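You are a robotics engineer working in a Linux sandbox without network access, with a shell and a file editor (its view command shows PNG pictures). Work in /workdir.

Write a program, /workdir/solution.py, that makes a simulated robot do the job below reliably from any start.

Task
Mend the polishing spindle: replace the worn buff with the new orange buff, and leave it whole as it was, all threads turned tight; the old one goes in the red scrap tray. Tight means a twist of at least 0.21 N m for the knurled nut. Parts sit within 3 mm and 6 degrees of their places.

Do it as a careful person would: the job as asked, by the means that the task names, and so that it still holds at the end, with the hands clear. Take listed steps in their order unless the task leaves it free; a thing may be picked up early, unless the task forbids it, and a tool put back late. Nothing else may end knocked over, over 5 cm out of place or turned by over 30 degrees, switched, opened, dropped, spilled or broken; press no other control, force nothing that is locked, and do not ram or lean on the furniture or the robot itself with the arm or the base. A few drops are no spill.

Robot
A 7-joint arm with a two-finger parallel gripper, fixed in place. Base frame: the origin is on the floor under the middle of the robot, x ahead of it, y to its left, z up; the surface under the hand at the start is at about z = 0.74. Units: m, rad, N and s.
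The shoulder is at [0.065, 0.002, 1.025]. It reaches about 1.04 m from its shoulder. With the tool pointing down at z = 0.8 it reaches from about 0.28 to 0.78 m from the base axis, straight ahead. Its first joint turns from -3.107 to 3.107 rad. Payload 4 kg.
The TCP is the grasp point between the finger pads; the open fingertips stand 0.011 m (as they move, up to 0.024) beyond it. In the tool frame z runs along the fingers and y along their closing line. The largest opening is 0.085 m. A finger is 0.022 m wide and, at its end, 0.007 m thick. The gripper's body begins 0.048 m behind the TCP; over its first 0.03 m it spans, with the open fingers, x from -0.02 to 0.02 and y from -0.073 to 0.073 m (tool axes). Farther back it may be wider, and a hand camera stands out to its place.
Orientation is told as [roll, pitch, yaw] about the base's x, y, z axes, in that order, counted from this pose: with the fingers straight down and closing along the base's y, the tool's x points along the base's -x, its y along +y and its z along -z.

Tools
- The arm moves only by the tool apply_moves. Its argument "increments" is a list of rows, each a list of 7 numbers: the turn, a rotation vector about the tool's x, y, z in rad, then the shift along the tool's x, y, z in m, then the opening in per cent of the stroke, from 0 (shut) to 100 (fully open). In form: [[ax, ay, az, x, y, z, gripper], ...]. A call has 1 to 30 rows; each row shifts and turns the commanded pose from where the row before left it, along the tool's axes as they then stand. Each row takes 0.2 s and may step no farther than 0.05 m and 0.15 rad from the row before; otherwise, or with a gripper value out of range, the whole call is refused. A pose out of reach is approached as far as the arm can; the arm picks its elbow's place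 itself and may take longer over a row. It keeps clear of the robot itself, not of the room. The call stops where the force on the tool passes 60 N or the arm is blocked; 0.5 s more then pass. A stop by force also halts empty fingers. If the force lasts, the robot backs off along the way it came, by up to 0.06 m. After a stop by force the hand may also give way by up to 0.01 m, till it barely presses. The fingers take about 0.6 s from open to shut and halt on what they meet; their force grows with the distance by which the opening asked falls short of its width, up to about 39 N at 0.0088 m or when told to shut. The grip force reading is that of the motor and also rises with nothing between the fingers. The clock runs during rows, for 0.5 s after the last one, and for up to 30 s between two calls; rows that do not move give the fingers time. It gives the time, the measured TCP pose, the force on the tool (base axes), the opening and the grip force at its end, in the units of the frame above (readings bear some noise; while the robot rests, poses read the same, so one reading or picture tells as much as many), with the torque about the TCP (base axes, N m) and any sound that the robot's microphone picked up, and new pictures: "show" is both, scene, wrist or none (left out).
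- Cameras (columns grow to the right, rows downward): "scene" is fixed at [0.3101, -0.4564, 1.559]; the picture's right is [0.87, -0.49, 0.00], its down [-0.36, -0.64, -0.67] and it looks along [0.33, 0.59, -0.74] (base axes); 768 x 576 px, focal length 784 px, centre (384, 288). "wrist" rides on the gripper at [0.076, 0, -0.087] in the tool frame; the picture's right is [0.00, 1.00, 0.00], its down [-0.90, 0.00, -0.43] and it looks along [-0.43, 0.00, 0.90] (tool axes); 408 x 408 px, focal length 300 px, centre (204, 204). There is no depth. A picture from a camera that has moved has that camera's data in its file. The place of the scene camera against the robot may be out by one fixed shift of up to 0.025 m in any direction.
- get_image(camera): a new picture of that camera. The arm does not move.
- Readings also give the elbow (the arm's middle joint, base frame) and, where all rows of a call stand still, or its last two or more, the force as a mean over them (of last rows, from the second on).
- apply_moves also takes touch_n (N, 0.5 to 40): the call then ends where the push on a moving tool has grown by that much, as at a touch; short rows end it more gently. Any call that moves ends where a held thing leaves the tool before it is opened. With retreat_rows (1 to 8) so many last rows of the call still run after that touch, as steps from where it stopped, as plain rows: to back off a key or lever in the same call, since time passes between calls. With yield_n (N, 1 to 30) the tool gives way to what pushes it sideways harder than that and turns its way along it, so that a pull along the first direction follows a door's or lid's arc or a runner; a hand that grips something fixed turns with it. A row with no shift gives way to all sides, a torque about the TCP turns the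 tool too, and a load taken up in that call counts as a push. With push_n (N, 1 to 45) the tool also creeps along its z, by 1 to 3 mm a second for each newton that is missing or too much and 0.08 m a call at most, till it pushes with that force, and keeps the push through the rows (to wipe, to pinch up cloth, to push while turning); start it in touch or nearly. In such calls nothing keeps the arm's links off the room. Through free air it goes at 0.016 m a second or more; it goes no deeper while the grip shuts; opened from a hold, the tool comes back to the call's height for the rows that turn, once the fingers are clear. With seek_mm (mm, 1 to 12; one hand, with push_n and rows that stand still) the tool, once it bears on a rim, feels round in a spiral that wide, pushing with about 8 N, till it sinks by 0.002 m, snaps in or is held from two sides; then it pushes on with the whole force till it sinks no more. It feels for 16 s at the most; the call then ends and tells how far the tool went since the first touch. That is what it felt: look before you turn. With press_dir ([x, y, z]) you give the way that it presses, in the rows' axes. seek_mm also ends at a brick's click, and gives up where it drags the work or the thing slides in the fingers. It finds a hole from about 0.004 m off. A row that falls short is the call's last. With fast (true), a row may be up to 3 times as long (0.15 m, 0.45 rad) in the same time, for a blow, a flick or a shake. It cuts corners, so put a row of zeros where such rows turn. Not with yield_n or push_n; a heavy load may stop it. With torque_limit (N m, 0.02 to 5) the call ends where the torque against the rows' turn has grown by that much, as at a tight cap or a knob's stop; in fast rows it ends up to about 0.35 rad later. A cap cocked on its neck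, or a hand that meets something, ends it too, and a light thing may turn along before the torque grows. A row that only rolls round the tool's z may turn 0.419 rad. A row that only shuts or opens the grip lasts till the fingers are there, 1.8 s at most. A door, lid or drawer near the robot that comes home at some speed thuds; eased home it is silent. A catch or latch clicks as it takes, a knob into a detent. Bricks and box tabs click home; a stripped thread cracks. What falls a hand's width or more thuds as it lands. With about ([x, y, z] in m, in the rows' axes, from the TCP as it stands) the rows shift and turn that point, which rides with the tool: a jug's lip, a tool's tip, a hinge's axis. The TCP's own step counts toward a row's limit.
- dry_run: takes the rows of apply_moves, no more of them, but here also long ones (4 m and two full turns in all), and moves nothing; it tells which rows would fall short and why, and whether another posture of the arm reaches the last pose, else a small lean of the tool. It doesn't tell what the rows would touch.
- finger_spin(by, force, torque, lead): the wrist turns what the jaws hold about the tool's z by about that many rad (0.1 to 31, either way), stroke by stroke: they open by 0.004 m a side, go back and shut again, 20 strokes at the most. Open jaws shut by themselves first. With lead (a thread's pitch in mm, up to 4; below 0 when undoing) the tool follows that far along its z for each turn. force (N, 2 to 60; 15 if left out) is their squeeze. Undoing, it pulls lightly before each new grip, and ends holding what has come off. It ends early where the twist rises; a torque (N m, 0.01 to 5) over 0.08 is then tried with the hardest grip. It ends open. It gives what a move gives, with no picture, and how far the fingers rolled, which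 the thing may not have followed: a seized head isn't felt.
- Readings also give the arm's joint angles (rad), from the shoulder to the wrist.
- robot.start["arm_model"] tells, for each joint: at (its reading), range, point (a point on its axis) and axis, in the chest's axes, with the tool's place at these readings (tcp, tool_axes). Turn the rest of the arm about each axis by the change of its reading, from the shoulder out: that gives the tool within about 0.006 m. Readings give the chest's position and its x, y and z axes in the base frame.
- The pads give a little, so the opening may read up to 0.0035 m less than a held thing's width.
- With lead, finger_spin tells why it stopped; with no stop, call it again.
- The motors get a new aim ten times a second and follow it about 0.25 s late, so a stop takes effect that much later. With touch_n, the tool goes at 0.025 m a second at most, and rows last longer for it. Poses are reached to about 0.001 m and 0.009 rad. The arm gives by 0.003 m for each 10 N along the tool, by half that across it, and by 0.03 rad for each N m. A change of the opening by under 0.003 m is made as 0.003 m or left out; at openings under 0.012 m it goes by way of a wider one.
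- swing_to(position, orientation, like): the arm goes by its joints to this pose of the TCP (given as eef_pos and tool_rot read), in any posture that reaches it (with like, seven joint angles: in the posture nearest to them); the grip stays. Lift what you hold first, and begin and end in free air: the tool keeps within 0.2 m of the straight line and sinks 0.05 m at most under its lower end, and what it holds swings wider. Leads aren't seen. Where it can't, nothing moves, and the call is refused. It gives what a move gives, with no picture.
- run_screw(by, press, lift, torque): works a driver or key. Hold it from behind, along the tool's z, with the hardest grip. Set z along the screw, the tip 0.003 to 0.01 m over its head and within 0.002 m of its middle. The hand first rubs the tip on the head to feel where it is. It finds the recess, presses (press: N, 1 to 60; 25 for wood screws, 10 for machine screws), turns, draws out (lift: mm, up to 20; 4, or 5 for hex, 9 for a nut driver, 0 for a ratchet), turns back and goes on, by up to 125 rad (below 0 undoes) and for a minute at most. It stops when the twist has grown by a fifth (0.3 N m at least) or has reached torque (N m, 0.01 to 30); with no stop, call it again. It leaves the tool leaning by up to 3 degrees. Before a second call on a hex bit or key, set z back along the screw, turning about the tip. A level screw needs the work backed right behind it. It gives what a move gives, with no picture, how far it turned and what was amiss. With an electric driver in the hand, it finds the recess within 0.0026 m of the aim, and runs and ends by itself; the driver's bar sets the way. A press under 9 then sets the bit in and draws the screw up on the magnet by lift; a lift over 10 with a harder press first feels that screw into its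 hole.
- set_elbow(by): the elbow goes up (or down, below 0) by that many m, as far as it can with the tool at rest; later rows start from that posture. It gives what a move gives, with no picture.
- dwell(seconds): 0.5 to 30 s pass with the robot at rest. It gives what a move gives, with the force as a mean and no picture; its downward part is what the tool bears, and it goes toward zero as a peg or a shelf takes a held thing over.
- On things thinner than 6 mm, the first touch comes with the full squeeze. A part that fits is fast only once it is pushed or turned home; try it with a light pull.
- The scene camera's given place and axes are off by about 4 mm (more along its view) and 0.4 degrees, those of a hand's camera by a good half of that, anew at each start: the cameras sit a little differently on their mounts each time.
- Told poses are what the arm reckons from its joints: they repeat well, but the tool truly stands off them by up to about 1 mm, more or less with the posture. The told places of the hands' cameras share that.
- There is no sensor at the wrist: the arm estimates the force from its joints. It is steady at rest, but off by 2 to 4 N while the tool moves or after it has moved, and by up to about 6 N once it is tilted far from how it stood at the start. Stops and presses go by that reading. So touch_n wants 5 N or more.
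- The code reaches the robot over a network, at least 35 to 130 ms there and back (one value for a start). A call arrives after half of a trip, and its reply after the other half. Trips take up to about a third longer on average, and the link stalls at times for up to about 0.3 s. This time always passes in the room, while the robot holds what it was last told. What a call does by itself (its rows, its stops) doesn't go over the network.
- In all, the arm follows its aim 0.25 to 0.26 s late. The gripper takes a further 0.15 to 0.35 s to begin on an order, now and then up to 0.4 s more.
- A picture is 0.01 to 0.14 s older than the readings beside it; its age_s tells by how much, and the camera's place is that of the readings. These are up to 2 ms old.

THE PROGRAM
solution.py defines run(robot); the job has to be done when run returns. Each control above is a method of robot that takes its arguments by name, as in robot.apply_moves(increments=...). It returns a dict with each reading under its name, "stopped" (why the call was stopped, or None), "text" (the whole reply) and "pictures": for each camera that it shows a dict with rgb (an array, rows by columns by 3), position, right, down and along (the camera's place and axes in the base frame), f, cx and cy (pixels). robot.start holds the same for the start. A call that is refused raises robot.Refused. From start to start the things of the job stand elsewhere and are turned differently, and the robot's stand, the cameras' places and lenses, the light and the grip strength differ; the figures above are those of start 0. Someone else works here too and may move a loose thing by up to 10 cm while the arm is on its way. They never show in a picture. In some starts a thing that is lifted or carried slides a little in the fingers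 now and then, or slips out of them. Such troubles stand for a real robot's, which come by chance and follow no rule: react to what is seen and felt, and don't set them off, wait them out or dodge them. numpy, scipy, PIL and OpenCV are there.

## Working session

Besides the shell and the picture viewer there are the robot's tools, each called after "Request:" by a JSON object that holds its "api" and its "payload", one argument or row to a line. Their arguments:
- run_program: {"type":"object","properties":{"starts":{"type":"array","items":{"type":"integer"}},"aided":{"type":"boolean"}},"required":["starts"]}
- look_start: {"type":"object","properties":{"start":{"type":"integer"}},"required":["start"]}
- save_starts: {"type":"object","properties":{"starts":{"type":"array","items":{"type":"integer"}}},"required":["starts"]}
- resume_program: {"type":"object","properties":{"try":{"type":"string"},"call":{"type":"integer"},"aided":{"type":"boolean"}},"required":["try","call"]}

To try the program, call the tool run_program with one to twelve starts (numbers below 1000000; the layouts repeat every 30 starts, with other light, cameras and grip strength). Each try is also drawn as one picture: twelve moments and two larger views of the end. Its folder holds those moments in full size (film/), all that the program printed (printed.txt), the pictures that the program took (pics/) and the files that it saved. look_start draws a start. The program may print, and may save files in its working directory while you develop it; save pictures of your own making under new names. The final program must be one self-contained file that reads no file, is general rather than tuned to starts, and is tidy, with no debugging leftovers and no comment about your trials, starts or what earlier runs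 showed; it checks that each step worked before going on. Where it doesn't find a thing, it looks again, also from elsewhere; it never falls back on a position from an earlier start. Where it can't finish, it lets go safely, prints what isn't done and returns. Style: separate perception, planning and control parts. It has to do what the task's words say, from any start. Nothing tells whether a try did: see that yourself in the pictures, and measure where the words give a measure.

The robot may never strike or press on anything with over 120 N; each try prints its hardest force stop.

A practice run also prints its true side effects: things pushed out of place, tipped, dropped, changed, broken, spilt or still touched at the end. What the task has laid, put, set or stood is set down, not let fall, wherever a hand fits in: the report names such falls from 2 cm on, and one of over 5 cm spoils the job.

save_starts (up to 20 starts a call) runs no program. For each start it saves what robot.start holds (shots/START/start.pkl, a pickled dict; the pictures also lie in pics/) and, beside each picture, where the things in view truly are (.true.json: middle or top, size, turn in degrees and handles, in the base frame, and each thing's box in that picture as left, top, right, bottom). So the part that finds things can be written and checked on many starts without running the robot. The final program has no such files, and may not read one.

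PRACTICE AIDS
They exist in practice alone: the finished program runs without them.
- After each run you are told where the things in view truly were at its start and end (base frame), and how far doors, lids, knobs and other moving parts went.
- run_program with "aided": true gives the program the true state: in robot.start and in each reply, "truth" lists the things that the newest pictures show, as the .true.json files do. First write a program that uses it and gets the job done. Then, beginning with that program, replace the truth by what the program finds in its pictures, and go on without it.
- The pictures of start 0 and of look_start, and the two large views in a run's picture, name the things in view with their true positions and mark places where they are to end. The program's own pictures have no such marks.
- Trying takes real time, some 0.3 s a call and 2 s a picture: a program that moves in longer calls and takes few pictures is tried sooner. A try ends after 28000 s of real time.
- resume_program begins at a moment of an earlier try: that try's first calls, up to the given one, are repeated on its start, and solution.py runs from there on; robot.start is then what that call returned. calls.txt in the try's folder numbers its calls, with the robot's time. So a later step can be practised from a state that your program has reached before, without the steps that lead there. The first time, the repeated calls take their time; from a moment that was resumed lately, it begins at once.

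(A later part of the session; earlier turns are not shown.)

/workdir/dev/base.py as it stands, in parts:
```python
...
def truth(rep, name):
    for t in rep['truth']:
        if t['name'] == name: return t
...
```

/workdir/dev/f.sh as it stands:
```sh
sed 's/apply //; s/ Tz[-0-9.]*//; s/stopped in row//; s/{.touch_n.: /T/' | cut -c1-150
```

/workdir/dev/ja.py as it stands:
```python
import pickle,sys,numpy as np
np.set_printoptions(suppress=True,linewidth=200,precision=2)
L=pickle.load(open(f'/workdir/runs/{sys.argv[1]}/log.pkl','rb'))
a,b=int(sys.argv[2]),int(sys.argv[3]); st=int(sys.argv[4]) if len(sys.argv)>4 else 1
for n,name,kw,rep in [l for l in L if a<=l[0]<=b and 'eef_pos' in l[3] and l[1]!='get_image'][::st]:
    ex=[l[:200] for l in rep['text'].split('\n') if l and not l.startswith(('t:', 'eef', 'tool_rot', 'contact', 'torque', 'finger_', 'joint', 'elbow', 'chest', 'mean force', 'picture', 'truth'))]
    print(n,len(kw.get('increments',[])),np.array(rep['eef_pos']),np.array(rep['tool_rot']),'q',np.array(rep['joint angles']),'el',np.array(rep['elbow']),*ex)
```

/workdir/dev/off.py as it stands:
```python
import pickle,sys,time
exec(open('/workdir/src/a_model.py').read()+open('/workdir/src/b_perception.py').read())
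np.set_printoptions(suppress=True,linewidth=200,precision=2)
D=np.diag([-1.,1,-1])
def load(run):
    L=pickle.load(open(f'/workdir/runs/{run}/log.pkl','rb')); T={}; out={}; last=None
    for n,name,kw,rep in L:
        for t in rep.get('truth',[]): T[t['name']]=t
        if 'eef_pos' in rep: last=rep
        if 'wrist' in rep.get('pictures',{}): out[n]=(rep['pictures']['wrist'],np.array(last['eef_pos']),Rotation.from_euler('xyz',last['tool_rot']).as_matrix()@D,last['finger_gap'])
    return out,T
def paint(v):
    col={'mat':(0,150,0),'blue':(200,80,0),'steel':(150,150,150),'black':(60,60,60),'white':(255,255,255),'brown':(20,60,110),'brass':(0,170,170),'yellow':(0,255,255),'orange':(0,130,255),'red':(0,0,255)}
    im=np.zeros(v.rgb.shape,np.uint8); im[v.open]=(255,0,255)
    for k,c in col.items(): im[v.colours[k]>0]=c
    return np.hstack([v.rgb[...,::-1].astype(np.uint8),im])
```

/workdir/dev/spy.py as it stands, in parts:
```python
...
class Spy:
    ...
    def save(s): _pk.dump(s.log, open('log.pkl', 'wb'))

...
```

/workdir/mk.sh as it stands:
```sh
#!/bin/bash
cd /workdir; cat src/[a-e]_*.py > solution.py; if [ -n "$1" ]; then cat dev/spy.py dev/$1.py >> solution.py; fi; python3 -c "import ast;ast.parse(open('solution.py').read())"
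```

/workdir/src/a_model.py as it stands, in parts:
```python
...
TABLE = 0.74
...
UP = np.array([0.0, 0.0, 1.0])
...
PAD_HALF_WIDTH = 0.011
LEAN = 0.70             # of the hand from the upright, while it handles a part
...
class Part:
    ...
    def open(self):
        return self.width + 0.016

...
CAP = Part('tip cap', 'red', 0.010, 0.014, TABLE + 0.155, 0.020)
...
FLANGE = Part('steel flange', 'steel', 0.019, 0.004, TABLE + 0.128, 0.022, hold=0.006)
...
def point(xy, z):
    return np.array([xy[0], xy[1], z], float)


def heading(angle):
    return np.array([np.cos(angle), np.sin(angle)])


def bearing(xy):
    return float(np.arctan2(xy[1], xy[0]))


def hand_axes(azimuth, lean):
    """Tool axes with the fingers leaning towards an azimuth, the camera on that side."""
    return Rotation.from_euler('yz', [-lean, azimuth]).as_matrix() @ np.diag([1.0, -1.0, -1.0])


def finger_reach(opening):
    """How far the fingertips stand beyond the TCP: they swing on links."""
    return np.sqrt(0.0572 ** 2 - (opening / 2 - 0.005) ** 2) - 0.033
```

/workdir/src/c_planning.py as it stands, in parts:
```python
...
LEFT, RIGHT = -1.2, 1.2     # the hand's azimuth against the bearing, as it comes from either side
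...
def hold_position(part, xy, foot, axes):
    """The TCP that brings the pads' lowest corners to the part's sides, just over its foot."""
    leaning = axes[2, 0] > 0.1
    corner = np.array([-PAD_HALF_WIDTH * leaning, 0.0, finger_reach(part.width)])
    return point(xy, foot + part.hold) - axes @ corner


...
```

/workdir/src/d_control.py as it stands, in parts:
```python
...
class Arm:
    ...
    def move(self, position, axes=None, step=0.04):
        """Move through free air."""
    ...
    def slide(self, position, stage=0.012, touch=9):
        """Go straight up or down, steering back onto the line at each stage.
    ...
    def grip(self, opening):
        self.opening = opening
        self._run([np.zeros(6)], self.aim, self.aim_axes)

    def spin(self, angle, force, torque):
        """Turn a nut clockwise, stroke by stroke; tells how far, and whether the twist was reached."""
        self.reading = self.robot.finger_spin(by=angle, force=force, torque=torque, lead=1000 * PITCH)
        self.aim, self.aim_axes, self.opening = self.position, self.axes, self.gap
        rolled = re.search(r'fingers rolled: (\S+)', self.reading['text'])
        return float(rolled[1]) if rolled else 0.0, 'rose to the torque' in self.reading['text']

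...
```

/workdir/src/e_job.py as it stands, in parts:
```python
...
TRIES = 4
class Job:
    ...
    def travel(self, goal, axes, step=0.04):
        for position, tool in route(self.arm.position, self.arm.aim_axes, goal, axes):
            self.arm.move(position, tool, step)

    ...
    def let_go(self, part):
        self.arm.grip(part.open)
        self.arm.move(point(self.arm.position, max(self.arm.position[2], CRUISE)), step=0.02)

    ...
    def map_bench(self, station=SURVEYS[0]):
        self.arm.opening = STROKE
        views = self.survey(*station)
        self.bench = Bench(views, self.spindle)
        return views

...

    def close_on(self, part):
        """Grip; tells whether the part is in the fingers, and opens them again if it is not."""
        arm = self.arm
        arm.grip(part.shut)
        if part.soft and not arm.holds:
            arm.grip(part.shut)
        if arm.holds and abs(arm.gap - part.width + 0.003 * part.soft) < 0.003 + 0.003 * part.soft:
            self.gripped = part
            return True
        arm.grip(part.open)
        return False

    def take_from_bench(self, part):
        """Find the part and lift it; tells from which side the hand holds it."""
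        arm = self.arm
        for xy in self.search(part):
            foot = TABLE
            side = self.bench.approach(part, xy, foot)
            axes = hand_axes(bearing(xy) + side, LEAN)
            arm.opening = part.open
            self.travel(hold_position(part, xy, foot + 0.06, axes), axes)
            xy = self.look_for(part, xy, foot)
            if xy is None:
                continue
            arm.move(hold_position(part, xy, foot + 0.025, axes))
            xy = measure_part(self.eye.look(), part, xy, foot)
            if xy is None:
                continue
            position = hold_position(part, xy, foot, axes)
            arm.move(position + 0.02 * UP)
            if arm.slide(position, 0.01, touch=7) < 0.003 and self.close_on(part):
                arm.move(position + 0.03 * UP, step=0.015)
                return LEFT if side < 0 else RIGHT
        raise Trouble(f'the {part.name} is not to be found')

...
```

Request:
{"api": "resume_program", "payload": {
  "try": "029_start20",
  "call": 130
}}

```text
start 20: the program ran to its end; ended at 467 s after 225 calls; force stops 0; side effects: buff white is still touched; picture: runs/030_start20/film.png
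truly, at the start (base frame, m): new orange buff middle [0.614, -0.085, 0.748], turned -40.0 degrees; yellow buff middle [0.545, 0.06, 0.83], turned -90.0 degrees; white buff middle [0.545, 0.06, 0.86], turned -90.0 degrees; steel flange middle [0.545, 0.06, 0.874], turned -90.0 degrees; knurled nut middle [0.545, 0.06, 0.887], turned -90.0 degrees; red tip cap middle [0.545, 0.06, 0.905], turned -90.0 degrees; worn buff middle [0.545, 0.06, 0.8], turned -90.0 degrees; red scrap tray top [0.605, 0.28, 0.744], turned -90.0 degrees
truly, at the end (base frame, m): new orange buff middle [0.614, -0.085, 0.748], turned -40.0 degrees; yellow buff middle [0.545, 0.06, 0.83], turned -90.0 degrees; white buff middle [0.545, 0.06, 0.86], turned -92.0 degrees; steel flange middle [0.375, 0.174, 0.746], turned -71.0 degrees; knurled nut middle [0.414, 0.245, 0.746], turned -122.0 degrees; red tip cap middle [0.446, 0.182, 0.749], turned -74.0 degrees; worn buff middle [0.545, 0.06, 0.8], turned -90.0 degrees; leaflet middle [0.791, 0.093, 0.873], turned -92.0 degrees; scrap tray middle [0.605, 0.28, 0.754], turned -90.0 degrees
direct 49.3/8L 49.3/2L 51.2/11 47.1/4
direct 47.7/3 47.7/4 47.7/4 47.7/4
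direct 48.4/3 48.4/3 48.4/3 48.4/3
direct 46.8/5 47.1/5 47.1/4 47.1/5
direct 47.7/4 47.7/4 47.7/4 47.7/4
direct 48.4/3 48.4/3 48.4/3 48.4/3
direct 47.1/5 47.1/5 47.1/5 47.1/5
direct 47.1/4 47.1/4 47.1/4 47.1/4
direct 47.7/5 47.7/5 47.7/4 47.7/4
two 55.2/0 48.0/4 48.0/4 48.0/4 48.0/4
two 54.9/0 47.1/5 47.1/5 47.1/5 47.1/5
two 54.9/0 47.7/4 48.0/4 48.0/4 48.0/4
two 55.2/0 48.4/3 48.4/3 48.4/3 48.4/4
two 55.2/0 47.7/4 47.7/5 47.7/4 47.7/4
two 55.2/0 49.9/1L 48.4/10 52.7/3L 47.7/3
two 55.2/0 48.7/10L 49.3/2L 51.2/11L 49.9/8L
two 55.2/0 47.7/4 47.7/4 47.7/4 47.7/4
two 55.2/0 48.4/3 48.4/3 48.4/3 48.4/3
ramp 47.1/4 47.1/5 47.1/4 47.1/5
ramp 49.3/2L 57.7/0 44.0/21 50.5/1L
ramp 46.8/5 47.1/5 46.8/5 46.8/5
ramp 49.6/7L 48.7/3 48.7/3 48.7/3
ramp 48.4/3 48.4/3 48.4/3 48.4/2
ramp 47.1/4 47.1/4 47.1/4 47.1/5
ramp 47.1/6 47.1/5 47.1/4 47.1/4
ramp 47.1/4 47.7/5 47.7/4 47.7/4
ramp 47.1/4 47.7/5 47.7/4 47.7/4
```

```bash
cd /workdir && for f in 029_start10 029_start12 028_start5 028_start16; do echo == $f; grep -m1 -B17 -A4 '>> recover' runs/$f/trace.txt | sh dev/f.sh | cut -c1-135; done
```

```text
== 029_start10
>> look_for new buff [ 0.73  -0.162] 0.74
   fit r26.0 z0.756 at [ 0.7282 -0.1649] moved [0.2 1.1] r25.83 s1.00
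<< look_for [ 0.7282 -0.1649]
#251 t438 n1  p[0.7275, -0.1602, 0.7899] F[-0.4, -1.3, -0.4] g67.9/0.1 new or[0.727, -0.165, 0.748] t0
   fit r26.0 z0.756 at [ 0.728  -0.1652] moved [-0.1 -0.3] r25.84 s1.00
#253 t438 n1  p[0.7269, -0.161, 0.7844] F[0.1, 0.4, 0.7] g67.9/0.1 new or[0.727, -0.165, 0.748] t0
#254 t440 n3 T7} p[0.7269, -0.161, 0.7749] F[-0.4, 0.3, 1.4] g67.9/0.0 new or[0.727, -0.165, 0.748] t0
#255 t441 n3 T7} p[0.728, -0.1606, 0.7645] F[0.4, 2.5, -0.5] g67.9/0.0 new or[0.727, -0.165, 0.748] t0
#256 t443 n1  p[0.7279, -0.1603, 0.764] F[-1.5, 2.2, 0.1] g49.3/2.5  1: LEFT | new or[0.728, -0.165, 0.748] t0
#257 t444 n3  p[0.7272, -0.1606, 0.7946] F[-0.7, 0.6, -0.8] g50.8/0.1 new or[0.728, -0.165, 0.748] t0
<< take_from_bench -1.2
>> thread_on new buff -1.2 0.792
#258 t447 n7  p[0.7272, -0.1594, 0.963] F[0.6, 0.0, -0.9] g48.1/0.0 new or[0.728, -0.165, 0.748] t0
#259 t450 n8  p[0.5942, -0.0356, 0.9644] F[0.3, 0.7, -0.3] g48.1/0.1 new or[0.728, -0.165, 0.748] t0
#260 t451 n1  p[0.594, -0.0362, 0.9471] F[0.0, -0.4, -0.5] g48.1/0.0 new or[0.728, -0.165, 0.748] t0
>> place_in_hand new buff
   fit r26.0 z0.939 at [ 0.598  -0.0445] moved [ 2.7 -3.9] r24.54 s0.31
>> recover new buff
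#262 t452 n1  p[0.594, -0.0363, 0.9471] F[-0.1, -0.6, -0.3] g44.1/0.0 new or[0.728, -0.165, 0.748] t0
>> let_go new buff
#263 t453 n1  p[0.594, -0.0363, 0.9471] F[0.1, -0.6, -0.2] g67.9/0.0 new or[0.728, -0.165, 0.748] t0
#264 t454 n1  p[0.5945, -0.0363, 0.9636] F[1.1, -0.3, 0.7] g67.9/0.0 new or[0.728, -0.165, 0.748] t0
== 029_start12
>> put_on yellow buff
>> take_from_bench yellow buff
#322 t528 n4  p[0.5404, -0.0773, 0.9642] F[0.6, -0.1, 0.8] g68.3/0.1 yellow[0.542, -0.082, 0.748] t0
#323 t529 n4  p[0.5414, -0.0775, 0.8241] F[-0.1, -0.6, 1.9] g68.3/0.0 yellow[0.542, -0.082, 0.748] t0
>> look_for yellow buff [ 0.542 -0.082] 0.74
   fit r26.0 z0.756 at [ 0.543  -0.0825] moved [-1.  -0.5] r25.66 s1.00
<< look_for [ 0.543  -0.0825]
#325 t530 n1  p[0.5418, -0.0777, 0.7891] F[-0.5, 0.0, 2.1] g68.3/0.0 yellow[0.542, -0.082, 0.748] t0
   fit r26.0 z0.756 at [ 0.5431 -0.0827] moved [ 0.2 -0.1] r25.67 s1.00
#327 t531 n1  p[0.5418, -0.0784, 0.7851] F[0.0, 1.0, 1.8] g68.3/0.0 yellow[0.542, -0.082, 0.748] t0
#328 t532 n3 T7} p[0.5427, -0.078, 0.7745] F[-0.2, -1.1, 1.8] g68.3/0.2 yellow[0.542, -0.082, 0.748] t0
#329 t534 n3 T7} p[0.5422, -0.0777, 0.7656] F[-0.3, -1.6, 1.5] g68.3/0.1 yellow[0.542, -0.082, 0.748] t0
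#330 t535 n1  p[0.5421, -0.0777, 0.7658] F[-0.2, -1.3, 1.9] g47.6/3.0 yellow[0.542, -0.082, 0.748] t0
#331 t536 n2  p[0.5417, -0.0782, 0.795] F[1.0, -0.3, 0.5] g47.6/2.6 yellow[0.542, -0.083, 0.777] t0
<< take_from_bench -1.2
>> thread_on yellow buff -1.2 0.822
#332 t537 n7  p[0.542, -0.0778, 0.8962] F[0.4, -0.6, -0.8] g46.7/0.0  5: LEFT | yellow[0.543, -0.082, 0.748] t0
>> recover yellow buff
#333 t538 n1  p[0.542, -0.078, 0.8966] F[0.2, -0.7, -0.8] g43.5/0.1 yellow[0.543, -0.082, 0.748] t0
>> let_go yellow buff
#334 t540 n1  p[0.542, -0.078, 0.8966] F[0.1, -0.8, -0.9] g68.9/0.1 yellow[0.543, -0.082, 0.748] t0
#335 t541 n4  p[0.5414, -0.0777, 0.9639] F[1.6, -0.8, 0.4] g68.9/0.0 yellow[0.543, -0.082, 0.748] t0
== 028_start5
>> let_go upper spacer
#361 t588 n1  p[0.5935, -0.036, 0.8635] F[3.4, 0.3, 1.7] g42.0/0.0 black [0.595, -0.04, 0.845] t0
#362 t590 n6  p[0.5936, -0.036, 0.9641] F[1.2, -1.5, -0.8] g42.0/0.0 black [0.595, -0.04, 0.845] t0
>> put_on white buff
>> take_from_bench white buff
#363 t591 n4  p[0.4438, 0.0175, 0.9641] F[3.9, -2.5, -0.2] g68.1/0.0 white [0.446, 0.016, 0.748] t0
#364 t593 n4  p[0.4443, 0.0181, 0.8244] F[4.0, -1.1, 1.2] g68.1/0.0 white [0.446, 0.016, 0.748] t0
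>> look_for white buff [0.446 0.014] 0.74
   fit r26.0 z0.756 at [0.4455 0.0148] moved [1.5 0.8] r25.54 s1.00
<< look_for [0.4455 0.0148]
#366 t594 n1  p[0.4439, 0.0191, 0.7893] F[1.8, -1.9, 2.3] g68.1/0.0 white [0.446, 0.016, 0.748] t0
   fit r26.0 z0.756 at [0.4456 0.0146] moved [ 0.1 -0.3] r25.45 s1.00
#368 t595 n1  p[0.4438, 0.0189, 0.785] F[2.6, -0.6, 2.3] g68.1/0.0 white [0.446, 0.016, 0.748] t0
#369 t596 n3 T7} p[0.4433, 0.0189, 0.7747] F[2.8, -2.1, 3.1] g68.1/0.0 white [0.446, 0.016, 0.748] t0
#370 t597 n3 T7} p[0.4438, 0.0191, 0.7644] F[3.6, -1.1, 2.1] g68.1/0.1 white [0.446, 0.016, 0.748] t0
#371 t598 n1  p[0.4437, 0.0191, 0.7646] F[3.6, -0.8, 2.8] g47.1/6.4 white [0.445, 0.015, 0.748] t0
#372 t599 n2  p[0.4444, 0.0188, 0.7949] F[2.8, -0.7, -0.4] g48.0/0.1  2: LEFT | white [0.445, 0.016, 0.748] t0
>> recover white buff
#373 t600 n1  p[0.4444, 0.0187, 0.7947] F[2.7, -0.6, -0.4] g44.1/0.1 white [0.445, 0.016, 0.748] t0
>> let_go white buff
#374 t602 n1  p[0.4444, 0.0187, 0.7947] F[2.7, -0.6, -0.5] g68.1/0.1 white [0.445, 0.016, 0.748] t0
#375 t605 n9  p[0.4446, 0.0189, 0.9633] F[1.6, -1.4, -1.6] g68.1/0.1 white [0.445, 0.016, 0.748] t0
== 028_start16
#127 t241 n2 T9} p[0.5433, 0.1126, 0.8815] F[1.5, 0.0, 2.2] g68.4/0.1 white [0.545, 0.11, 0.86] t0
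#128 t242 n2 T9} p[0.5432, 0.113, 0.8758] F[1.3, 0.4, 1.9] g68.4/0.1 white [0.545, 0.11, 0.86] t0
#129 t243 n2 T9} p[0.5431, 0.113, 0.8705] F[2.1, -0.3, 3.2] g68.4/0.1 white [0.545, 0.11, 0.86] t0
#130 t244 n1  p[0.5432, 0.1132, 0.8707] F[1.5, 0.1, 3.1] g48.4/3.0 white [0.545, 0.11, 0.86] t0
<< grip_on_rod True
>> lift_off_rod white buff
#131 t245 n4 T20} p[0.5435, 0.1131, 0.8809] F[-0.6, 0.7, 0.1] g48.4/2.3 white [0.545, 0.11, 0.87] t0
#132 t247 n4 T20} p[0.5439, 0.1124, 0.8942] F[1.4, -1.4, 2.1] g48.4/2.5 white [0.545, 0.11, 0.882] t3
#133 t248 n4 T20} p[0.544, 0.112, 0.9063] F[1.8, -1.8, 2.0] g48.4/3.6 white [0.545, 0.11, 0.895] t3
#134 t249 n4 T20} p[0.5435, 0.1124, 0.9186] F[1.8, -0.1, 0.5] g48.4/2.9 white [0.544, 0.11, 0.907] t3
#135 t251 n4 T20} p[0.5435, 0.1128, 0.9305] F[1.0, -2.2, 4.1] g48.4/3.1 white [0.544, 0.111, 0.919] t3
#136 t252 n2 T20} p[0.5432, 0.1125, 0.9336] F[1.2, -1.4, 3.1] g48.4/2.6 white [0.544, 0.11, 0.922] t3
#137 t253 n2  p[0.5432, 0.1123, 0.9647] F[2.8, -0.8, 2.7] g48.4/2.8 white [0.544, 0.11, 0.953] t3
>> park white buff
>> set_down white buff [0.454 0.31 ] 0.74 0.7
#138 t255 n9  p[0.45, 0.3128, 0.964] F[2.3, 0.9, 1.2] g48.4/3.1 white [0.452, 0.311, 0.952] t3
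#139 t257 n7  p[0.4498, 0.3121, 0.794] F[1.0, 0.3, 2.3] g47.3/0.0  7: LEFT | white [0.44, 0.318, 0.748] t0
>> recover white buff
#140 t258 n1  p[0.45, 0.312, 0.794] F[0.9, 0.8, 2.2] g43.2/0.0 white [0.44, 0.318, 0.748] t0
>> let_go white buff
#141 t260 n1  p[0.45, 0.312, 0.794] F[0.9, 0.8, 2.3] g68.4/0.2 white [0.44, 0.318, 0.748] t0
#142 t262 n9  p[0.4496, 0.3122, 0.964] F[2.6, 0.1, 0.8] g68.4/0.1 white [0.44, 0.318, 0.748] t0
```

```bash
cd /workdir && python3 - <<'EOF'
p='src/e_job.py'; s=open(p).read()
a=s.index('    def close_on('); b=s.index('    def take_from_bench')
s=s[:a]+'''    def close_on(self, part):
        """Grip; tells whether the part is in the fingers, and opens them again if it is not."""
        arm = self.arm
        for _ in range(TRIES if part.soft else 1):
            arm.grip(part.shut)
            # The fingers may bounce on a buff and then lose it.
            calm = not part.soft or arm.fingers_rest()
            if calm and arm.holds and abs(arm.gap - max(part.shut, part.width * (not part.soft))) < 0.003:
                self.gripped = part
                return True
            arm.grip(part.open)
        return False

'''+s[b:]
open(p,'w').write(s)
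p='src/d_control.py'; s=open(p).read()
s=s.replace('''    def spin(self''','''    def fingers_rest(self):
        """Wait a moment; tells whether the fingers stood still and pressed lightly all the while."""
        first = self.reading
        self.grip(self.opening)
        return (abs(self.gap - first['finger_gap']) < 0.0008
                and all(r['finger_force'] < 8 and not r['stopped'] for r in (first, self.reading)))

    def spin(self''')
open(p,'w').write(s)
EOF
python3 - <<'EOF'
exec(open('/workdir/dev/off.py').read())
P,T=load('029_start12')
ims=[P[n][0]['rgb'][...,::-1] for n in (412,418)]
cv2.imwrite('/workdir/dev/v.png',cv2.resize(np.hstack(ims),None,fx=1.5,fy=1.5,interpolation=cv2.INTER_CUBIC))
EOF
```

```text
(no output)
```

View /workdir/dev/v.png

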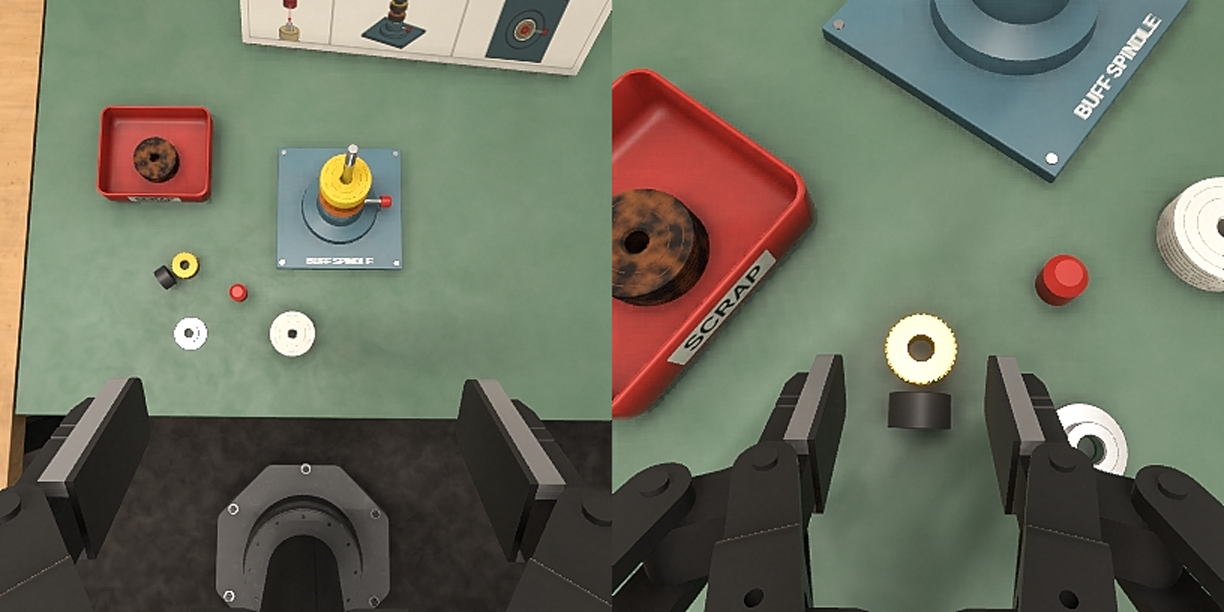

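```bash
cd /workdir && grep -n -B2 ">> take_off worn" runs/029_start19/trace.txt | sh dev/f.sh; grep ">> set_down" runs/029_start19/trace.txt; python3 - <<'EOF'
import pickle
s=pickle.load(open('/workdir/shots/0/start.pkl','rb'))
m=s['arm_model']; print(type(m), list(m)[:10]); print(str(m)[:1500])
L=pickle.load(open('/workdir/runs/029_start19/log.pkl','rb'))
for n,name,kw,rep in L:
    if n==205: print([t for t in rep['truth'] if 'cap' in t['name'] or 'flange' in t['name']])
EOF
```

```text
262-#213 t378 n1  p[0.3946, 0.0281, 0.7667] F[-1.2, 0.4, 1.8] g42.3/0.1 
263-#214 t381 n10  p[0.3941, 0.0278, 0.9647] F[-0.4, 1.1, 0.0] g42.3/0.0 
264:>> take_off worn buff
>> set_down tip cap [0.494 0.134] 0.74 0.7
>> set_down knurled nut [0.454 0.07 ] 0.74 0.0
>> set_down steel flange [0.422 0.15 ] 0.74 0.7
>> set_down white buff [0.494 0.214] 0.74 0.7
>> set_down upper spacer [0.406 0.23 ] 0.74 0.7
>> set_down yellow buff [0.494 0.31 ] 0.74 0.7
>> set_down lower spacer [0.398 0.022] 0.74 0.7
>> set_down worn buff [0.649 0.235] 0.744 0.7
<class 'dict'> ['at', 'range', 'point', 'axis', 'slides', 'tcp', 'tool_axes']
{'at': [2.02109, -0.38188, 1.28858, 1.53816, 0.37176, 1.70571, 2.44259], 'range': [[-3.05433, 3.05433], [-2.19911, 2.19911], [-3.05433, 3.05433], [0.03491, 2.53073], [-3.05433, 3.05433], [-2.04204, 2.04204], [-3.05433, 3.05433]], 'point': [[0.06, 0.0, -0.1284], [0.0648, 0.0023, 0.0], [0.1047, -0.0655, 0.1952], [0.1347, -0.1317, 0.3927], [0.2885, 0.0059, 0.4229], [0.3686, 0.0737, 0.4371], [0.3686, 0.0735, 0.2697]], 'axis': [[0.0, 0.0, 1.0], [-0.9004, -0.4352, 0.0], [-0.1622, 0.3355, -0.928], [-0.6385, 0.6813, 0.3579], [-0.7572, -0.6393, -0.1339], [-0.6449, 0.7643, -0.0022], [-0.001, 0.002, 1.0]], 'slides': [False, False, False, False, False, False, False], 'tcp': [0.3688,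 0.0732, 0.1276], 'tool_axes': [[-1.0, -0.0019, -0.001], [-0.0019, 1.0, -0.002], [0.001, -0.002, -1.0]]}
[{'name': 'steel flange', 'centre': [0.422, 0.152, 0.746], 'size': [0.038, 0.038, 0.013], 'yaw': -66.0, 'tilt': 0, 'foot_top_z': [0.74, 0.753]}, {'name': 'red tip cap', 'centre': [0.495, 0.137, 0.749], 'size': [0.02, 0.02, 0.019], 'yaw': -71.0, 'tilt': 0, 'foot_top_z': [0.74, 0.759]}]
```

```bash
cd /workdir && cat > dev/t6.py <<'EOF'
def run(robot):
    spy = Spy(robot); j = Job(spy); arm = j.arm
    j.spindle = np.array([0.595, 0.01]); j.eye.mat_tint = None
    j.map_bench()
    def find(name, near):
        j.eye.look()
        ts = [t for t in spy.log[-1][3]['truth'] if name in t['name']]
        return min(ts, key=lambda t: np.linalg.norm(np.array(t['centre'][:2]) - near))
    def at(centre, axes, width, t=0.006): return centre - axes[:, 2] * (finger_reach(width) - t)
    def look(name, xy):
        axes = hand_axes(bearing(xy) + LEFT, LEAN); arm.opening = 0.05
        j.travel(hold_position(CAP, xy, TABLE + 0.06, axes), axes); t = find(name, xy); n = spy.n
        xy = np.array(t['centre'][:2])
        arm.move(hold_position(CAP, xy, TABLE + 0.03, axes)); j.eye.look()
        print(name, 'pics', n, spy.n, t['centre'], 'tilt', t['tilt'], 'yaw', t['yaw'])
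        return np.array(t['centre'])
    def tip(c, az, l1, l2, width, to=None, t=0.006):
        a1 = hand_axes(az, l1); arm.opening = width + 0.016
        P = at(c, a1, width, t); j.travel(P + 0.04 * UP, a1); s = arm.slide(P, 0.02, touch=7); arm.grip(0)
        f = arm.reading['contact_force']; g = arm.gap
        arm.move(P + 0.06 * UP, step=0.02)
        to = c if to is None else point(to, c[2]); a2 = hand_axes(az, l2); P = at(to, a2, width, t)
        arm.move(P + 0.06 * UP, a2); s2 = arm.slide(P - 0.002 * UP, 0.06, touch=6)
        print('   tip', l1, l2, 'short %.1f gap %.1f  short %.1f' % (s * 1e3, g * 1e3, s2 * 1e3), np.array(arm.reading['joint angles']).round(2))
        arm.grip(width + 0.02); arm.move(arm.position + 0.08 * UP, step=0.02)
    c = look('cap', np.array([0.495, 0.137])); az = bearing(c) + LEFT
    for k, to in enumerate([(0.50, -0.13), None, None]):
        tip(c, az, 0.0, 1.1, 0.02, to); c = look('cap', np.array(to or c[:2])); az = bearing(c) + LEFT
    c = look('nut', np.array([0.454, 0.07])); c[2] += 0.004
    tip(c, bearing(c) + LEFT, -0.5, 1.07, 0.03, (0.43, -0.1), 0.006); c = look('nut', np.array([0.43, -0.1]))
    c = look('flange', np.array([0.422, 0.15])); c[2] = TABLE + 0.011
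    tip(c, bearing(c) + LEFT, -0.8, 1.2, 0.022, (0.49, 0.12), 0.003); c = look('flange', np.array([0.49, 0.12]))
    spy.save()
EOF
./mk.sh t6
```

```text
(no output)
```

Request:
{"api": "resume_program", "payload": {
  "try": "029_start19",
  "call": 214,
  "aided": true
}}

```text
start 19: the program ran to its end; ended at 547 s after 115 calls; force stops 0; side effects: none; picture: runs/031_start19/film.png
truly, at the start (base frame, m): new orange buff middle [0.442, -0.07, 0.748], turned -79.0 degrees; yellow buff middle [0.595, 0.01, 0.83], turned -90.0 degrees; white buff middle [0.595, 0.01, 0.86], turned -90.0 degrees; steel flange middle [0.595, 0.01, 0.874], turned -90.0 degrees; knurled nut middle [0.595, 0.01, 0.887], turned -90.0 degrees; red tip cap middle [0.595, 0.01, 0.905], turned -90.0 degrees; worn buff middle [0.595, 0.01, 0.8], turned -90.0 degrees; red scrap tray top [0.655, 0.23, 0.744], turned -90.0 degrees
truly, at the end (base frame, m): new orange buff middle [0.441, -0.068, 0.748], turned -79.0 degrees; black spacer middle [0.398, 0.023, 0.747], turned -87.0 degrees; yellow buff middle [0.494, 0.311, 0.748], turned -58.0 degrees; black spacer middle [0.406, 0.232, 0.747], turned -61.0 degrees; white buff middle [0.494, 0.215, 0.748], turned -67.0 degrees; steel flange middle [0.406, 0.168, 0.746], turned -35.0 degrees; knurled nut middle [0.438, -0.125, 0.746], turned -172.0 degrees; red tip cap middle [0.494, -0.089, 0.749], turned -101.0 degrees; worn buff middle [0.595, 0.01, 0.8], turned -90.0 degrees; red scrap tray top [0.655, 0.23, 0.744], turned -90.0 degrees; scrap tray middle [0.655, 0.23, 0.754], turned -90.0 degrees
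cap pics 11 13 [0.495, 0.137, 0.749] tilt 0 yaw -71.0
   tip 0.0 1.1 short 0.3 gap 20.0  short 5.8 [ 1.06  1.45  0.91  2.34 -0.52 -0.38 -1.25]
cap pics 29 31 [0.488, -0.112, 0.749] tilt 180 yaw 101.0
   tip 0.0 1.1 short 0.1 gap 20.0  short 5.1 [ 1.19  1.67  1.3   1.9  -0.66  0.69 -1.34]
cap pics 47 49 [0.494, -0.101, 0.75] tilt 90 yaw -176.0
   tip 0.0 1.1 short 0.0 gap 19.6  short 5.4 [ 1.22  1.71  1.35  1.89 -0.74  0.73 -1.26]
cap pics 65 67 [0.494, -0.089, 0.749] tilt 0 yaw -101.0
nut pics 71 73 [0.454, 0.07, 0.746] tilt 0 yaw -126.0
   tip -0.5 1.07 short 0.7 gap 29.7  short 19.9 [ 1.11  1.24  0.7   2.41 -1.28 -0.4  -0.6 ]
nut pics 89 91 [0.438, -0.125, 0.746] tilt 0 yaw -172.0
flange pics 95 97 [0.422, 0.152, 0.746] tilt 0 yaw -66.0
   tip -0.8 1.2 short 0.5 gap 0.0  short 12.3 [ 0.78  1.2  -0.3   1.87 -1.74 -1.49  0.04]
flange pics 113 115 [0.406, 0.168, 0.746] tilt 0 yaw -35.0
```

```bash
cd /workdir && python3 - <<'EOF'
exec(open('/workdir/dev/off.py').read())
P,T=load('031_start19')
ims=[cv2.resize(P[n][0]['rgb'][230:350,144:264,::-1],None,fx=3,fy=3,interpolation=cv2.INTER_CUBIC) for n in (13,31,49,67,97,115)]
cv2.imwrite('/workdir/dev/v.png',np.vstack([np.hstack(ims[:3]),np.hstack(ims[3:])]))
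EOF
sed -n '14,30p;96,114p' runs/031_start19/trace.txt | sh dev/f.sh
```

```text
#17 t406 n6 T7} p[0.4954, 0.1375, 0.7874] F[-0.4, -0.6, 0.0] g36.3/0.0 
#18 t408 n6 T7} p[0.4948, 0.1376, 0.7673] F[-1.1, 0.0, 0.9] g36.3/0.2 
#19 t409 n1  p[0.4949, 0.1377, 0.7674] F[-1.0, 0.1, 0.9] g20.0/42.8 
#20 t411 n4  p[0.4953, 0.1376, 0.8281] F[-0.2, 0.6, 0.7] g20.0/42.9 
#21 t413 n8  p[0.4894, -0.1178, 0.8167] F[-0.2, 1.8, 2.3] g20.0/42.5 
#22 t417 n16 T6} p[0.4898, -0.1173, 0.7609] F[0.4, 1.6, 1.8] g20.0/42.3  16: TOUCH; the commanded pose now lies on the row's line, as far along as the
#23 t418 n2 T6} p[0.4897, -0.1177, 0.761] F[-0.7, 1.0, 1.4] g20.0/42.9  2: TOUCH; the commanded pose now lies on the row's line, as far along as the t
#24 t419 n1  p[0.4897, -0.1177, 0.761] F[-0.8, 1.2, 0.8] g40.5/0.0 
#25 t421 n4  p[0.4894, -0.1173, 0.8407] F[-0.4, 1.7, 0.2] g40.5/0.1 
#26 t422 n4  p[0.4903, -0.1173, 0.9638] F[-1.6, 1.4, -0.3] g50.4/0.0 
#27 t424 n5  p[0.5, -0.1224, 0.9644] F[-0.7, 0.3, 0.9] g50.4/0.0 
#28 t425 n4  p[0.4986, -0.1233, 0.8265] F[-0.6, 0.2, 0.9] g50.4/0.1 
#30 t426 n1  p[0.4873, -0.1058, 0.7978] F[-1.3, 1.7, -0.4] g50.4/0.1 
#32 t428 n5  p[0.4874, -0.1065, 0.9648] F[-0.7, 0.5, -0.3] g36.3/0.1 
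#33 t430 n6  p[0.4883, -0.1121, 0.9635] F[-0.4, 0.6, 1.2] g36.3/0.1 
#34 t431 n4  p[0.4886, -0.1125, 0.8068] F[-0.6, -0.6, 0.8] g36.3/0.1 
#35 t433 n6 T7} p[0.4885, -0.1121, 0.7866] F[-1.1, 0.1, 1.3] g36.3/0.1 
#111 t544 n4  p[0.4862, 0.1267, 0.9641] F[-0.5, 1.4, 0.7] g50.4/0.0 
#112 t546 n4  p[0.4869, 0.126, 0.8277] F[-0.3, 2.5, 0.2] g50.4/0.1 
#114 t547 n3  p[0.4017, 0.173, 0.7975] F[-0.5, 0.8, 1.8] g50.4/0.1 
```

View /workdir/dev/v.png

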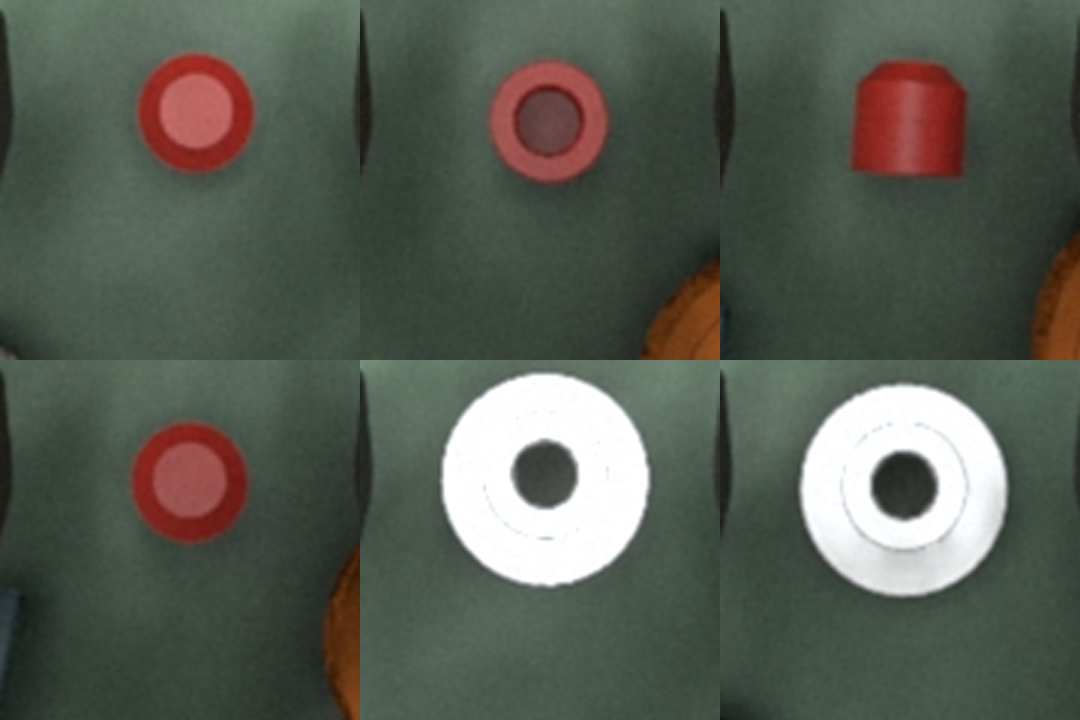

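```bash
cd /workdir && python3 - <<'EOF'
p='src/c_planning.py'; s=open(p).read()
s=s.replace('''    leaning = axes[2, 0] > 0.1
    corner = np.array([-PAD_HALF_WIDTH * leaning, 0.0, finger_reach(part.width)])''','''    leaning = np.sign(axes[2, 0]) * (abs(axes[2, 0]) > 0.1)
    corner = np.array([-PAD_HALF_WIDTH * leaning, 0.0, finger_reach(part.width)])''')
open(p,'w').write(s)
EOF
cat > dev/t6.py <<'EOF'
from dataclasses import replace
def run(robot):
    spy = Spy(robot); j = Job(spy); arm = j.arm
    j.spindle = np.array([0.595, 0.01]); j.eye.mat_tint = None
    j.map_bench()
    def look(name, xy):
        axes = hand_axes(bearing(xy) + LEFT, LEAN); arm.opening = 0.05
        j.travel(hold_position(CAP, xy, TABLE + 0.06, axes), axes); j.eye.look()
        t = [t for t in spy.log[-1][3]['truth'] if name in t['name']][0]
        print(name, 'pics', spy.n, t['centre'], 'tilt', t['tilt'], 'yaw', t['yaw'])
        return np.array(t['centre'][:2])
    def tip(part, xy, l1, l2, to=None, ahead=0.0):
        az = bearing(xy) + LEFT
        a1 = hand_axes(az, l1); arm.opening = part.open
        P = hold_position(part, xy + ahead * heading(az), TABLE, a1); j.travel(P + 0.04 * UP, a1); s = arm.slide(P, 0.02, touch=7); arm.grip(0)
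        g = arm.gap; q1 = np.array(arm.reading['joint angles']).round(2)
        arm.move(P + 0.06 * UP, step=0.02)
        to = xy if to is None else np.array(to); a2 = hand_axes(bearing(to) + LEFT, l2); P = hold_position(part, to, TABLE, a2)
        j.travel(P + 0.04 * UP, a2); s2 = arm.slide(P - 0.001 * UP, 0.04, touch=6)
        print('   tip', l1, l2, 'short %.1f gap %.1f  short %.1f' % (s * 1e3, g * 1e3, s2 * 1e3), q1, np.array(arm.reading['joint angles']).round(2))
        j.let_go(part)
    RIM = replace(FLANGE, width=0.038, hold=0.003)
    c = look('flange', np.array([0.422, 0.15]))
    tip(FLANGE, c, LEAN, LEAN, (0.56, -0.25)); c = look('flange', np.array([0.56, -0.25]))
    for l1, l2 in ((1.1, -0.9), (1.2, -0.9), (1.15, -1.0)):
        if spy.truth['steel flange']['tilt'] < 90:
            tip(FLANGE, c, -0.9, 1.15, ahead=-0.003); c = look('flange', c)
        tip(RIM, c, l1, l2, ahead=0.005); c = look('flange', c)
    spy.save()
EOF
./mk.sh t6
```

```text
(no output)
```

Request:
{"api": "resume_program", "payload": {
  "try": "029_start19",
  "call": 214,
  "aided": true
}}

```text
start 19: the program crashed; ended at 472 s after 58 calls; force stops 0; side effects: none; picture: runs/032_start19/film.png
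truly, at the start (base frame, m): new orange buff middle [0.442, -0.07, 0.748], turned -79.0 degrees; yellow buff middle [0.595, 0.01, 0.83], turned -90.0 degrees; white buff middle [0.595, 0.01, 0.86], turned -90.0 degrees; steel flange middle [0.595, 0.01, 0.874], turned -90.0 degrees; knurled nut middle [0.595, 0.01, 0.887], turned -90.0 degrees; red tip cap middle [0.595, 0.01, 0.905], turned -90.0 degrees; worn buff middle [0.595, 0.01, 0.8], turned -90.0 degrees; red scrap tray top [0.655, 0.23, 0.744], turned -90.0 degrees
truly, at the end (base frame, m): new orange buff middle [0.442, -0.07, 0.748], turned -79.0 degrees; black spacer middle [0.398, 0.023, 0.747], turned -87.0 degrees; steel flange middle [0.46, -0.382, 0.752], turned 166.0 degrees; knurled nut middle [0.454, 0.07, 0.746], turned -126.0 degrees; red tip cap middle [0.495, 0.137, 0.749], turned -71.0 degrees; worn buff middle [0.595, 0.01, 0.8], turned -90.0 degrees; red tape gun middle [0.569, -0.516, 0.769], turned 10.0 degrees; leaflet middle [0.898, -0.021, 0.873], turned -95.0 degrees
flange pics 11 [0.422, 0.152, 0.746] tilt 0 yaw -66.0
   tip 0.7 0.7 short 0.8 gap 21.2  short 1.3 [ 1.46  0.96  0.76  2.1   0.22  0.4  -1.97] [ 0.38  1.09  0.8   1.64  0.02  0.56 -1.58]
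flange pics 30 [0.562, -0.251, 0.746] tilt 0 yaw -109.0
   tip -0.9 1.15 short 0.1 gap 21.2  short 0.0 [-0.82  1.42 -0.08  0.58 -0.56  1.79 -0.78] [ 0.49  1.3   0.66  1.56  0.68  0.8  -2.39]
flange pics 47 [0.561, -0.245, 0.746] tilt 180 yaw 54.0
Traceback (most recent call last):
  File "solution.py", line 1086, in run
    tip(RIM, c, l1, l2, ahead=0.005); c = look('flange', c)
    ~~~^^^^^^^^^^^^^^^^^^^^^^^^^^^^^
  File "solution.py", line 1077, in tip
    j.travel(P + 0.04 * UP, a2); s2 = arm.slide(P - 0.001 * UP, 0.04, touch=6)
    ~~~~~~~~^^^^^^^^^^^^^^^^^^^
  File "solution.py", line 624, in travel
    self.arm.move(position, tool, step)
    ~~~~~~~~~~~~~^^^^^^^^^^^^^^^^^^^^^^
  File "solution.py", line 524, in move
    raise Slipped()
<run_path>.Slipped
```

```bash
cd /workdir && tail -30 runs/032_start19/trace.txt | sh dev/f.sh; python3 dev/ja.py 032_start19 30 60 | cut -c1-150 | awk 'NR%3==0'
```

```text
#28 t425 n1  p[0.5604, -0.2434, 0.9649] F[-0.8, 0.0, 0.5] g50.4/0.0 steel [0.562, -0.251, 0.746] t0
#29 t426 n4  p[0.56, -0.2435, 0.8263] F[-0.2, 1.8, -0.2] g50.4/0.1 steel [0.562, -0.251, 0.746] t0
#31 t428 n4  p[0.5603, -0.2434, 0.9648] F[-0.9, 0.6, -0.3] g38.4/0.0 steel [0.562, -0.251, 0.746] t0
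#32 t431 n12  p[0.5624, -0.2601, 0.9646] F[-0.1, 0.0, 1.2] g38.4/0.0 steel [0.562, -0.251, 0.746] t0
#33 t432 n4  p[0.5622, -0.2594, 0.8094] F[-0.4, 0.9, 1.9] g38.4/0.1 steel [0.562, -0.251, 0.746] t0
#34 t434 n6 T7} p[0.5604, -0.2589, 0.7894] F[-0.2, 0.9, 1.3] g38.4/0.1 steel [0.562, -0.251, 0.746] t0
#35 t436 n5 T7} p[0.5614, -0.2597, 0.7696] F[-1.4, 0.9, 1.4] g38.4/0.0 steel [0.562, -0.251, 0.746] t0
#36 t437 n1  p[0.5612, -0.2598, 0.7698] F[-1.1, 0.8, 1.9] g21.2/43.0 steel [0.562, -0.251, 0.747] t0
#37 t438 n3  p[0.5605, -0.2593, 0.8292] F[-0.9, 0.6, -0.1] g21.2/42.9 steel [0.561, -0.251, 0.806] t0
#38 t440 n4  p[0.56, -0.2585, 0.9643] F[0.2, -1.6, 0.0] g21.2/42.8 steel [0.561, -0.25, 0.941] t0
#39 t444 n15  p[0.5628, -0.2347, 0.9641] F[-1.2, 0.3, -1.4] g21.2/42.3 steel [0.563, -0.258, 0.967] t117
#40 t445 n4  p[0.5633, -0.2341, 0.8053] F[-1.0, 1.0, 0.0] g21.2/42.9 steel [0.564, -0.258, 0.808] t118
#41 t448 n11 T6} p[0.554, -0.2314, 0.7877] F[-0.5, 0.4, 0.4] g21.2/43.3 the wrist leant on something, up to 37 N | hardest press of base, trunk or arm
#42 t450 n6 T6} p[0.5631, -0.2275, 0.7648] F[-0.6, 1.8, -0.3] g21.2/42.8 the forearm leant on something, up to 30 N | hardest press of base, trunk or 
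>> let_go steel flange
#43 t451 n1  p[0.5627, -0.2273, 0.7639] F[-1.6, 2.1, 0.5] g38.4/0.2 the forearm leant on something, up to 20 N | hardest press of base, trunk or arm s
#44 t454 n10  p[0.5627, -0.2275, 0.9645] F[-0.5, 1.3, -1.5] g38.4/0.0 the forearm leant on something, up to 28 N | hardest press of base, trunk or arm
#45 t455 n4  p[0.5625, -0.2444, 0.9638] F[-0.2, 0.8, -0.4] g50.4/0.0 hardest press of base, trunk or arm so far: 66 N | stops so far: 1 | steel [0.561
#46 t457 n4  p[0.562, -0.2448, 0.827] F[-0.8, 0.7, 0.8] g50.4/0.0 hardest press of base, trunk or arm so far: 66 N | stops so far: 1 | steel [0.561, -
#48 t458 n4  p[0.562, -0.2448, 0.9644] F[-1.0, 0.9, -0.4] g54.5/0.1 hardest press of base, trunk or arm so far: 66 N | stops so far: 1 | steel [0.561,
#49 t460 n3  p[0.562, -0.2346, 0.9639] F[-1.5, 0.7, -0.9] g54.5/0.0 hardest press of base, trunk or arm so far: 66 N | stops so far: 1 | steel [0.561,
#50 t461 n5  p[0.5612, -0.2348, 0.8024] F[-0.6, 1.5, -0.6] g54.5/0.2 hardest press of base, trunk or arm so far: 66 N | stops so far: 1 | steel [0.561
#51 t463 n6 T7} p[0.5612, -0.2352, 0.7826] F[-1.2, 1.7, 0.1] g54.5/0.0 hardest press of base, trunk or arm so far: 66 N | stops so far: 1 | steel [0.5
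#52 t465 n5 T7} p[0.5672, -0.2313, 0.7743] F[-0.5, 1.0, -0.2] g54.5/0.1 the forearm leant on something, up to 55 N | hardest press of base, trunk or a
#53 t466 n3 T7} p[0.5715, -0.2309, 0.773] F[-1.8, 1.0, 1.5] g54.5/0.4 the forearm leant on something, up to 36 N | hardest press of base, trunk or arm
#54 t467 n3 T7} p[0.5733, -0.2296, 0.7719] F[-1.4, 0.6, 1.7] g54.5/0.6 the forearm leant on something, up to 43 N | hardest press of base, trunk or ar
#55 t468 n1  p[0.5745, -0.2308, 0.7743] F[0.4, 0.7, 6.5] g14.5/42.6 the forearm leant on something, up to 8 N | hardest press of base, trunk or arm so
#56 t470 n3  p[0.5615, -0.2359, 0.8219] F[-1.6, 0.7, -1.3] g14.5/43.1 hardest press of base, trunk or arm so far: 66 N | stops so far: 3 | steel [0.55
#57 t471 n4  p[0.5614, -0.2364, 0.9632] F[-1.4, 1.1, -1.4] g14.5/42.8 hardest press of base, trunk or arm so far: 66 N | stops so far: 3 | steel [0.55
#58 t472 n15  p[0.5611, -0.2394, 0.9641] F[-0.5, 0.8, -0.9] g0.0/34.6 heard: thud | hardest press of base, trunk or arm so far: 66 N | stops so far: 3Traceback (most recent call last):
  File "/workdir/dev/ja.py", line 3, in <module>
    L=pickle.load(open(f'/workdir/runs/{sys.argv[1]}/log.pkl','rb'))
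                  ~~~~^^^^^^^^^^^^^^^^^^^^^^^^^^^^^^^^^^^^^^^^^^^^^
FileNotFoundError: [Errno 2] No such file or directory: '/workdir/runs/032_start19/log.pkl'
```

```bash
cd /workdir && grep -l "leant" runs/02[5-9]*/trace.txt runs/03[01]*/trace.txt; sed -i 's/(0.56, -0.25)/(0.45, -0.23)/; s/\[0.56, -0.25\]/[0.45, -0.23]/' dev/t6.py && ./mk.sh t6
```

```text
(no output)
```

Request:
{"api": "resume_program", "payload": {
  "try": "029_start19",
  "call": 214,
  "aided": true
}}

```text
start 19: the program crashed; ended at 517 s after 83 calls; force stops 0; side effects: none; picture: runs/033_start19/film.png
truly, at the start (base frame, m): new orange buff middle [0.442, -0.07, 0.748], turned -79.0 degrees; yellow buff middle [0.595, 0.01, 0.83], turned -90.0 degrees; white buff middle [0.595, 0.01, 0.86], turned -90.0 degrees; steel flange middle [0.595, 0.01, 0.874], turned -90.0 degrees; knurled nut middle [0.595, 0.01, 0.887], turned -90.0 degrees; red tip cap middle [0.595, 0.01, 0.905], turned -90.0 degrees; worn buff middle [0.595, 0.01, 0.8], turned -90.0 degrees; red scrap tray top [0.655, 0.23, 0.744], turned -90.0 degrees
truly, at the end (base frame, m): new orange buff middle [0.442, -0.07, 0.748], turned -79.0 degrees; black spacer middle [0.398, 0.023, 0.747], turned -87.0 degrees; black spacer middle [0.406, 0.231, 0.747], turned -61.0 degrees; steel flange middle [0.392, -0.237, 0.746], turned 26.0 degrees; knurled nut middle [0.454, 0.07, 0.746], turned -126.0 degrees; red tip cap middle [0.495, 0.137, 0.749], turned -71.0 degrees; worn buff middle [0.595, 0.01, 0.8], turned -90.0 degrees; red scrap tray top [0.655, 0.23, 0.744], turned -90.0 degrees; red tape gun middle [0.569, -0.516, 0.769], turned 10.0 degrees
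flange pics 11 [0.422, 0.152, 0.746] tilt 0 yaw -66.0
   tip 0.7 0.7 short 0.4 gap 21.2  short 1.1 [ 1.45  0.96  0.76  2.1   0.22  0.41 -1.96] [ 0.49  1.01  0.83  2.    0.06  0.36 -1.68]
flange pics 27 [0.451, -0.231, 0.746] tilt 0 yaw -112.0
   tip -0.9 1.15 short 0.0 gap 21.2  short 0.9 [-0.77  1.18  0.32  1.22 -0.79  1.63 -0.34] [ 0.75  1.39  0.9   1.88  0.3   0.57 -2.21]
flange pics 43 [0.452, -0.226, 0.746] tilt 180 yaw 100.0
   tip 1.1 -0.9 short 0.0 gap 36.3  short 0.9 [ 0.73  1.35  0.9   1.91  0.29  0.52 -2.16] [-0.77  1.18  0.3   1.23 -0.78  1.62 -0.34]
flange pics 59 [0.451, -0.233, 0.746] tilt 0 yaw -111.0
   tip -0.9 1.15 short 0.4 gap 21.2  short 0.6 [-0.77  1.18  0.32  1.22 -0.79  1.64 -0.34] [ 0.74  1.38  0.89  1.88  0.31  0.57 -2.22]
flange pics 75 [0.442, -0.24, 0.746] tilt 180 yaw 145.0
Traceback (most recent call last):
  File "solution.py", line 1086, in run
    tip(RIM, c, l1, l2, ahead=0.005); c = look('flange', c)
    ~~~^^^^^^^^^^^^^^^^^^^^^^^^^^^^^
  File "solution.py", line 1077, in tip
    j.travel(P + 0.04 * UP, a2); s2 = arm.slide(P - 0.001 * UP, 0.04, touch=6)
    ~~~~~~~~^^^^^^^^^^^^^^^^^^^
  File "solution.py", line 624, in travel
    self.arm.move(position, tool, step)
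    ~~~~~~~~~~~~~^^^^^^^^^^^^^^^^^^^^^^
  File "solution.py", line 524, in move
    raise Slipped()
<run_path>.Slipped
```

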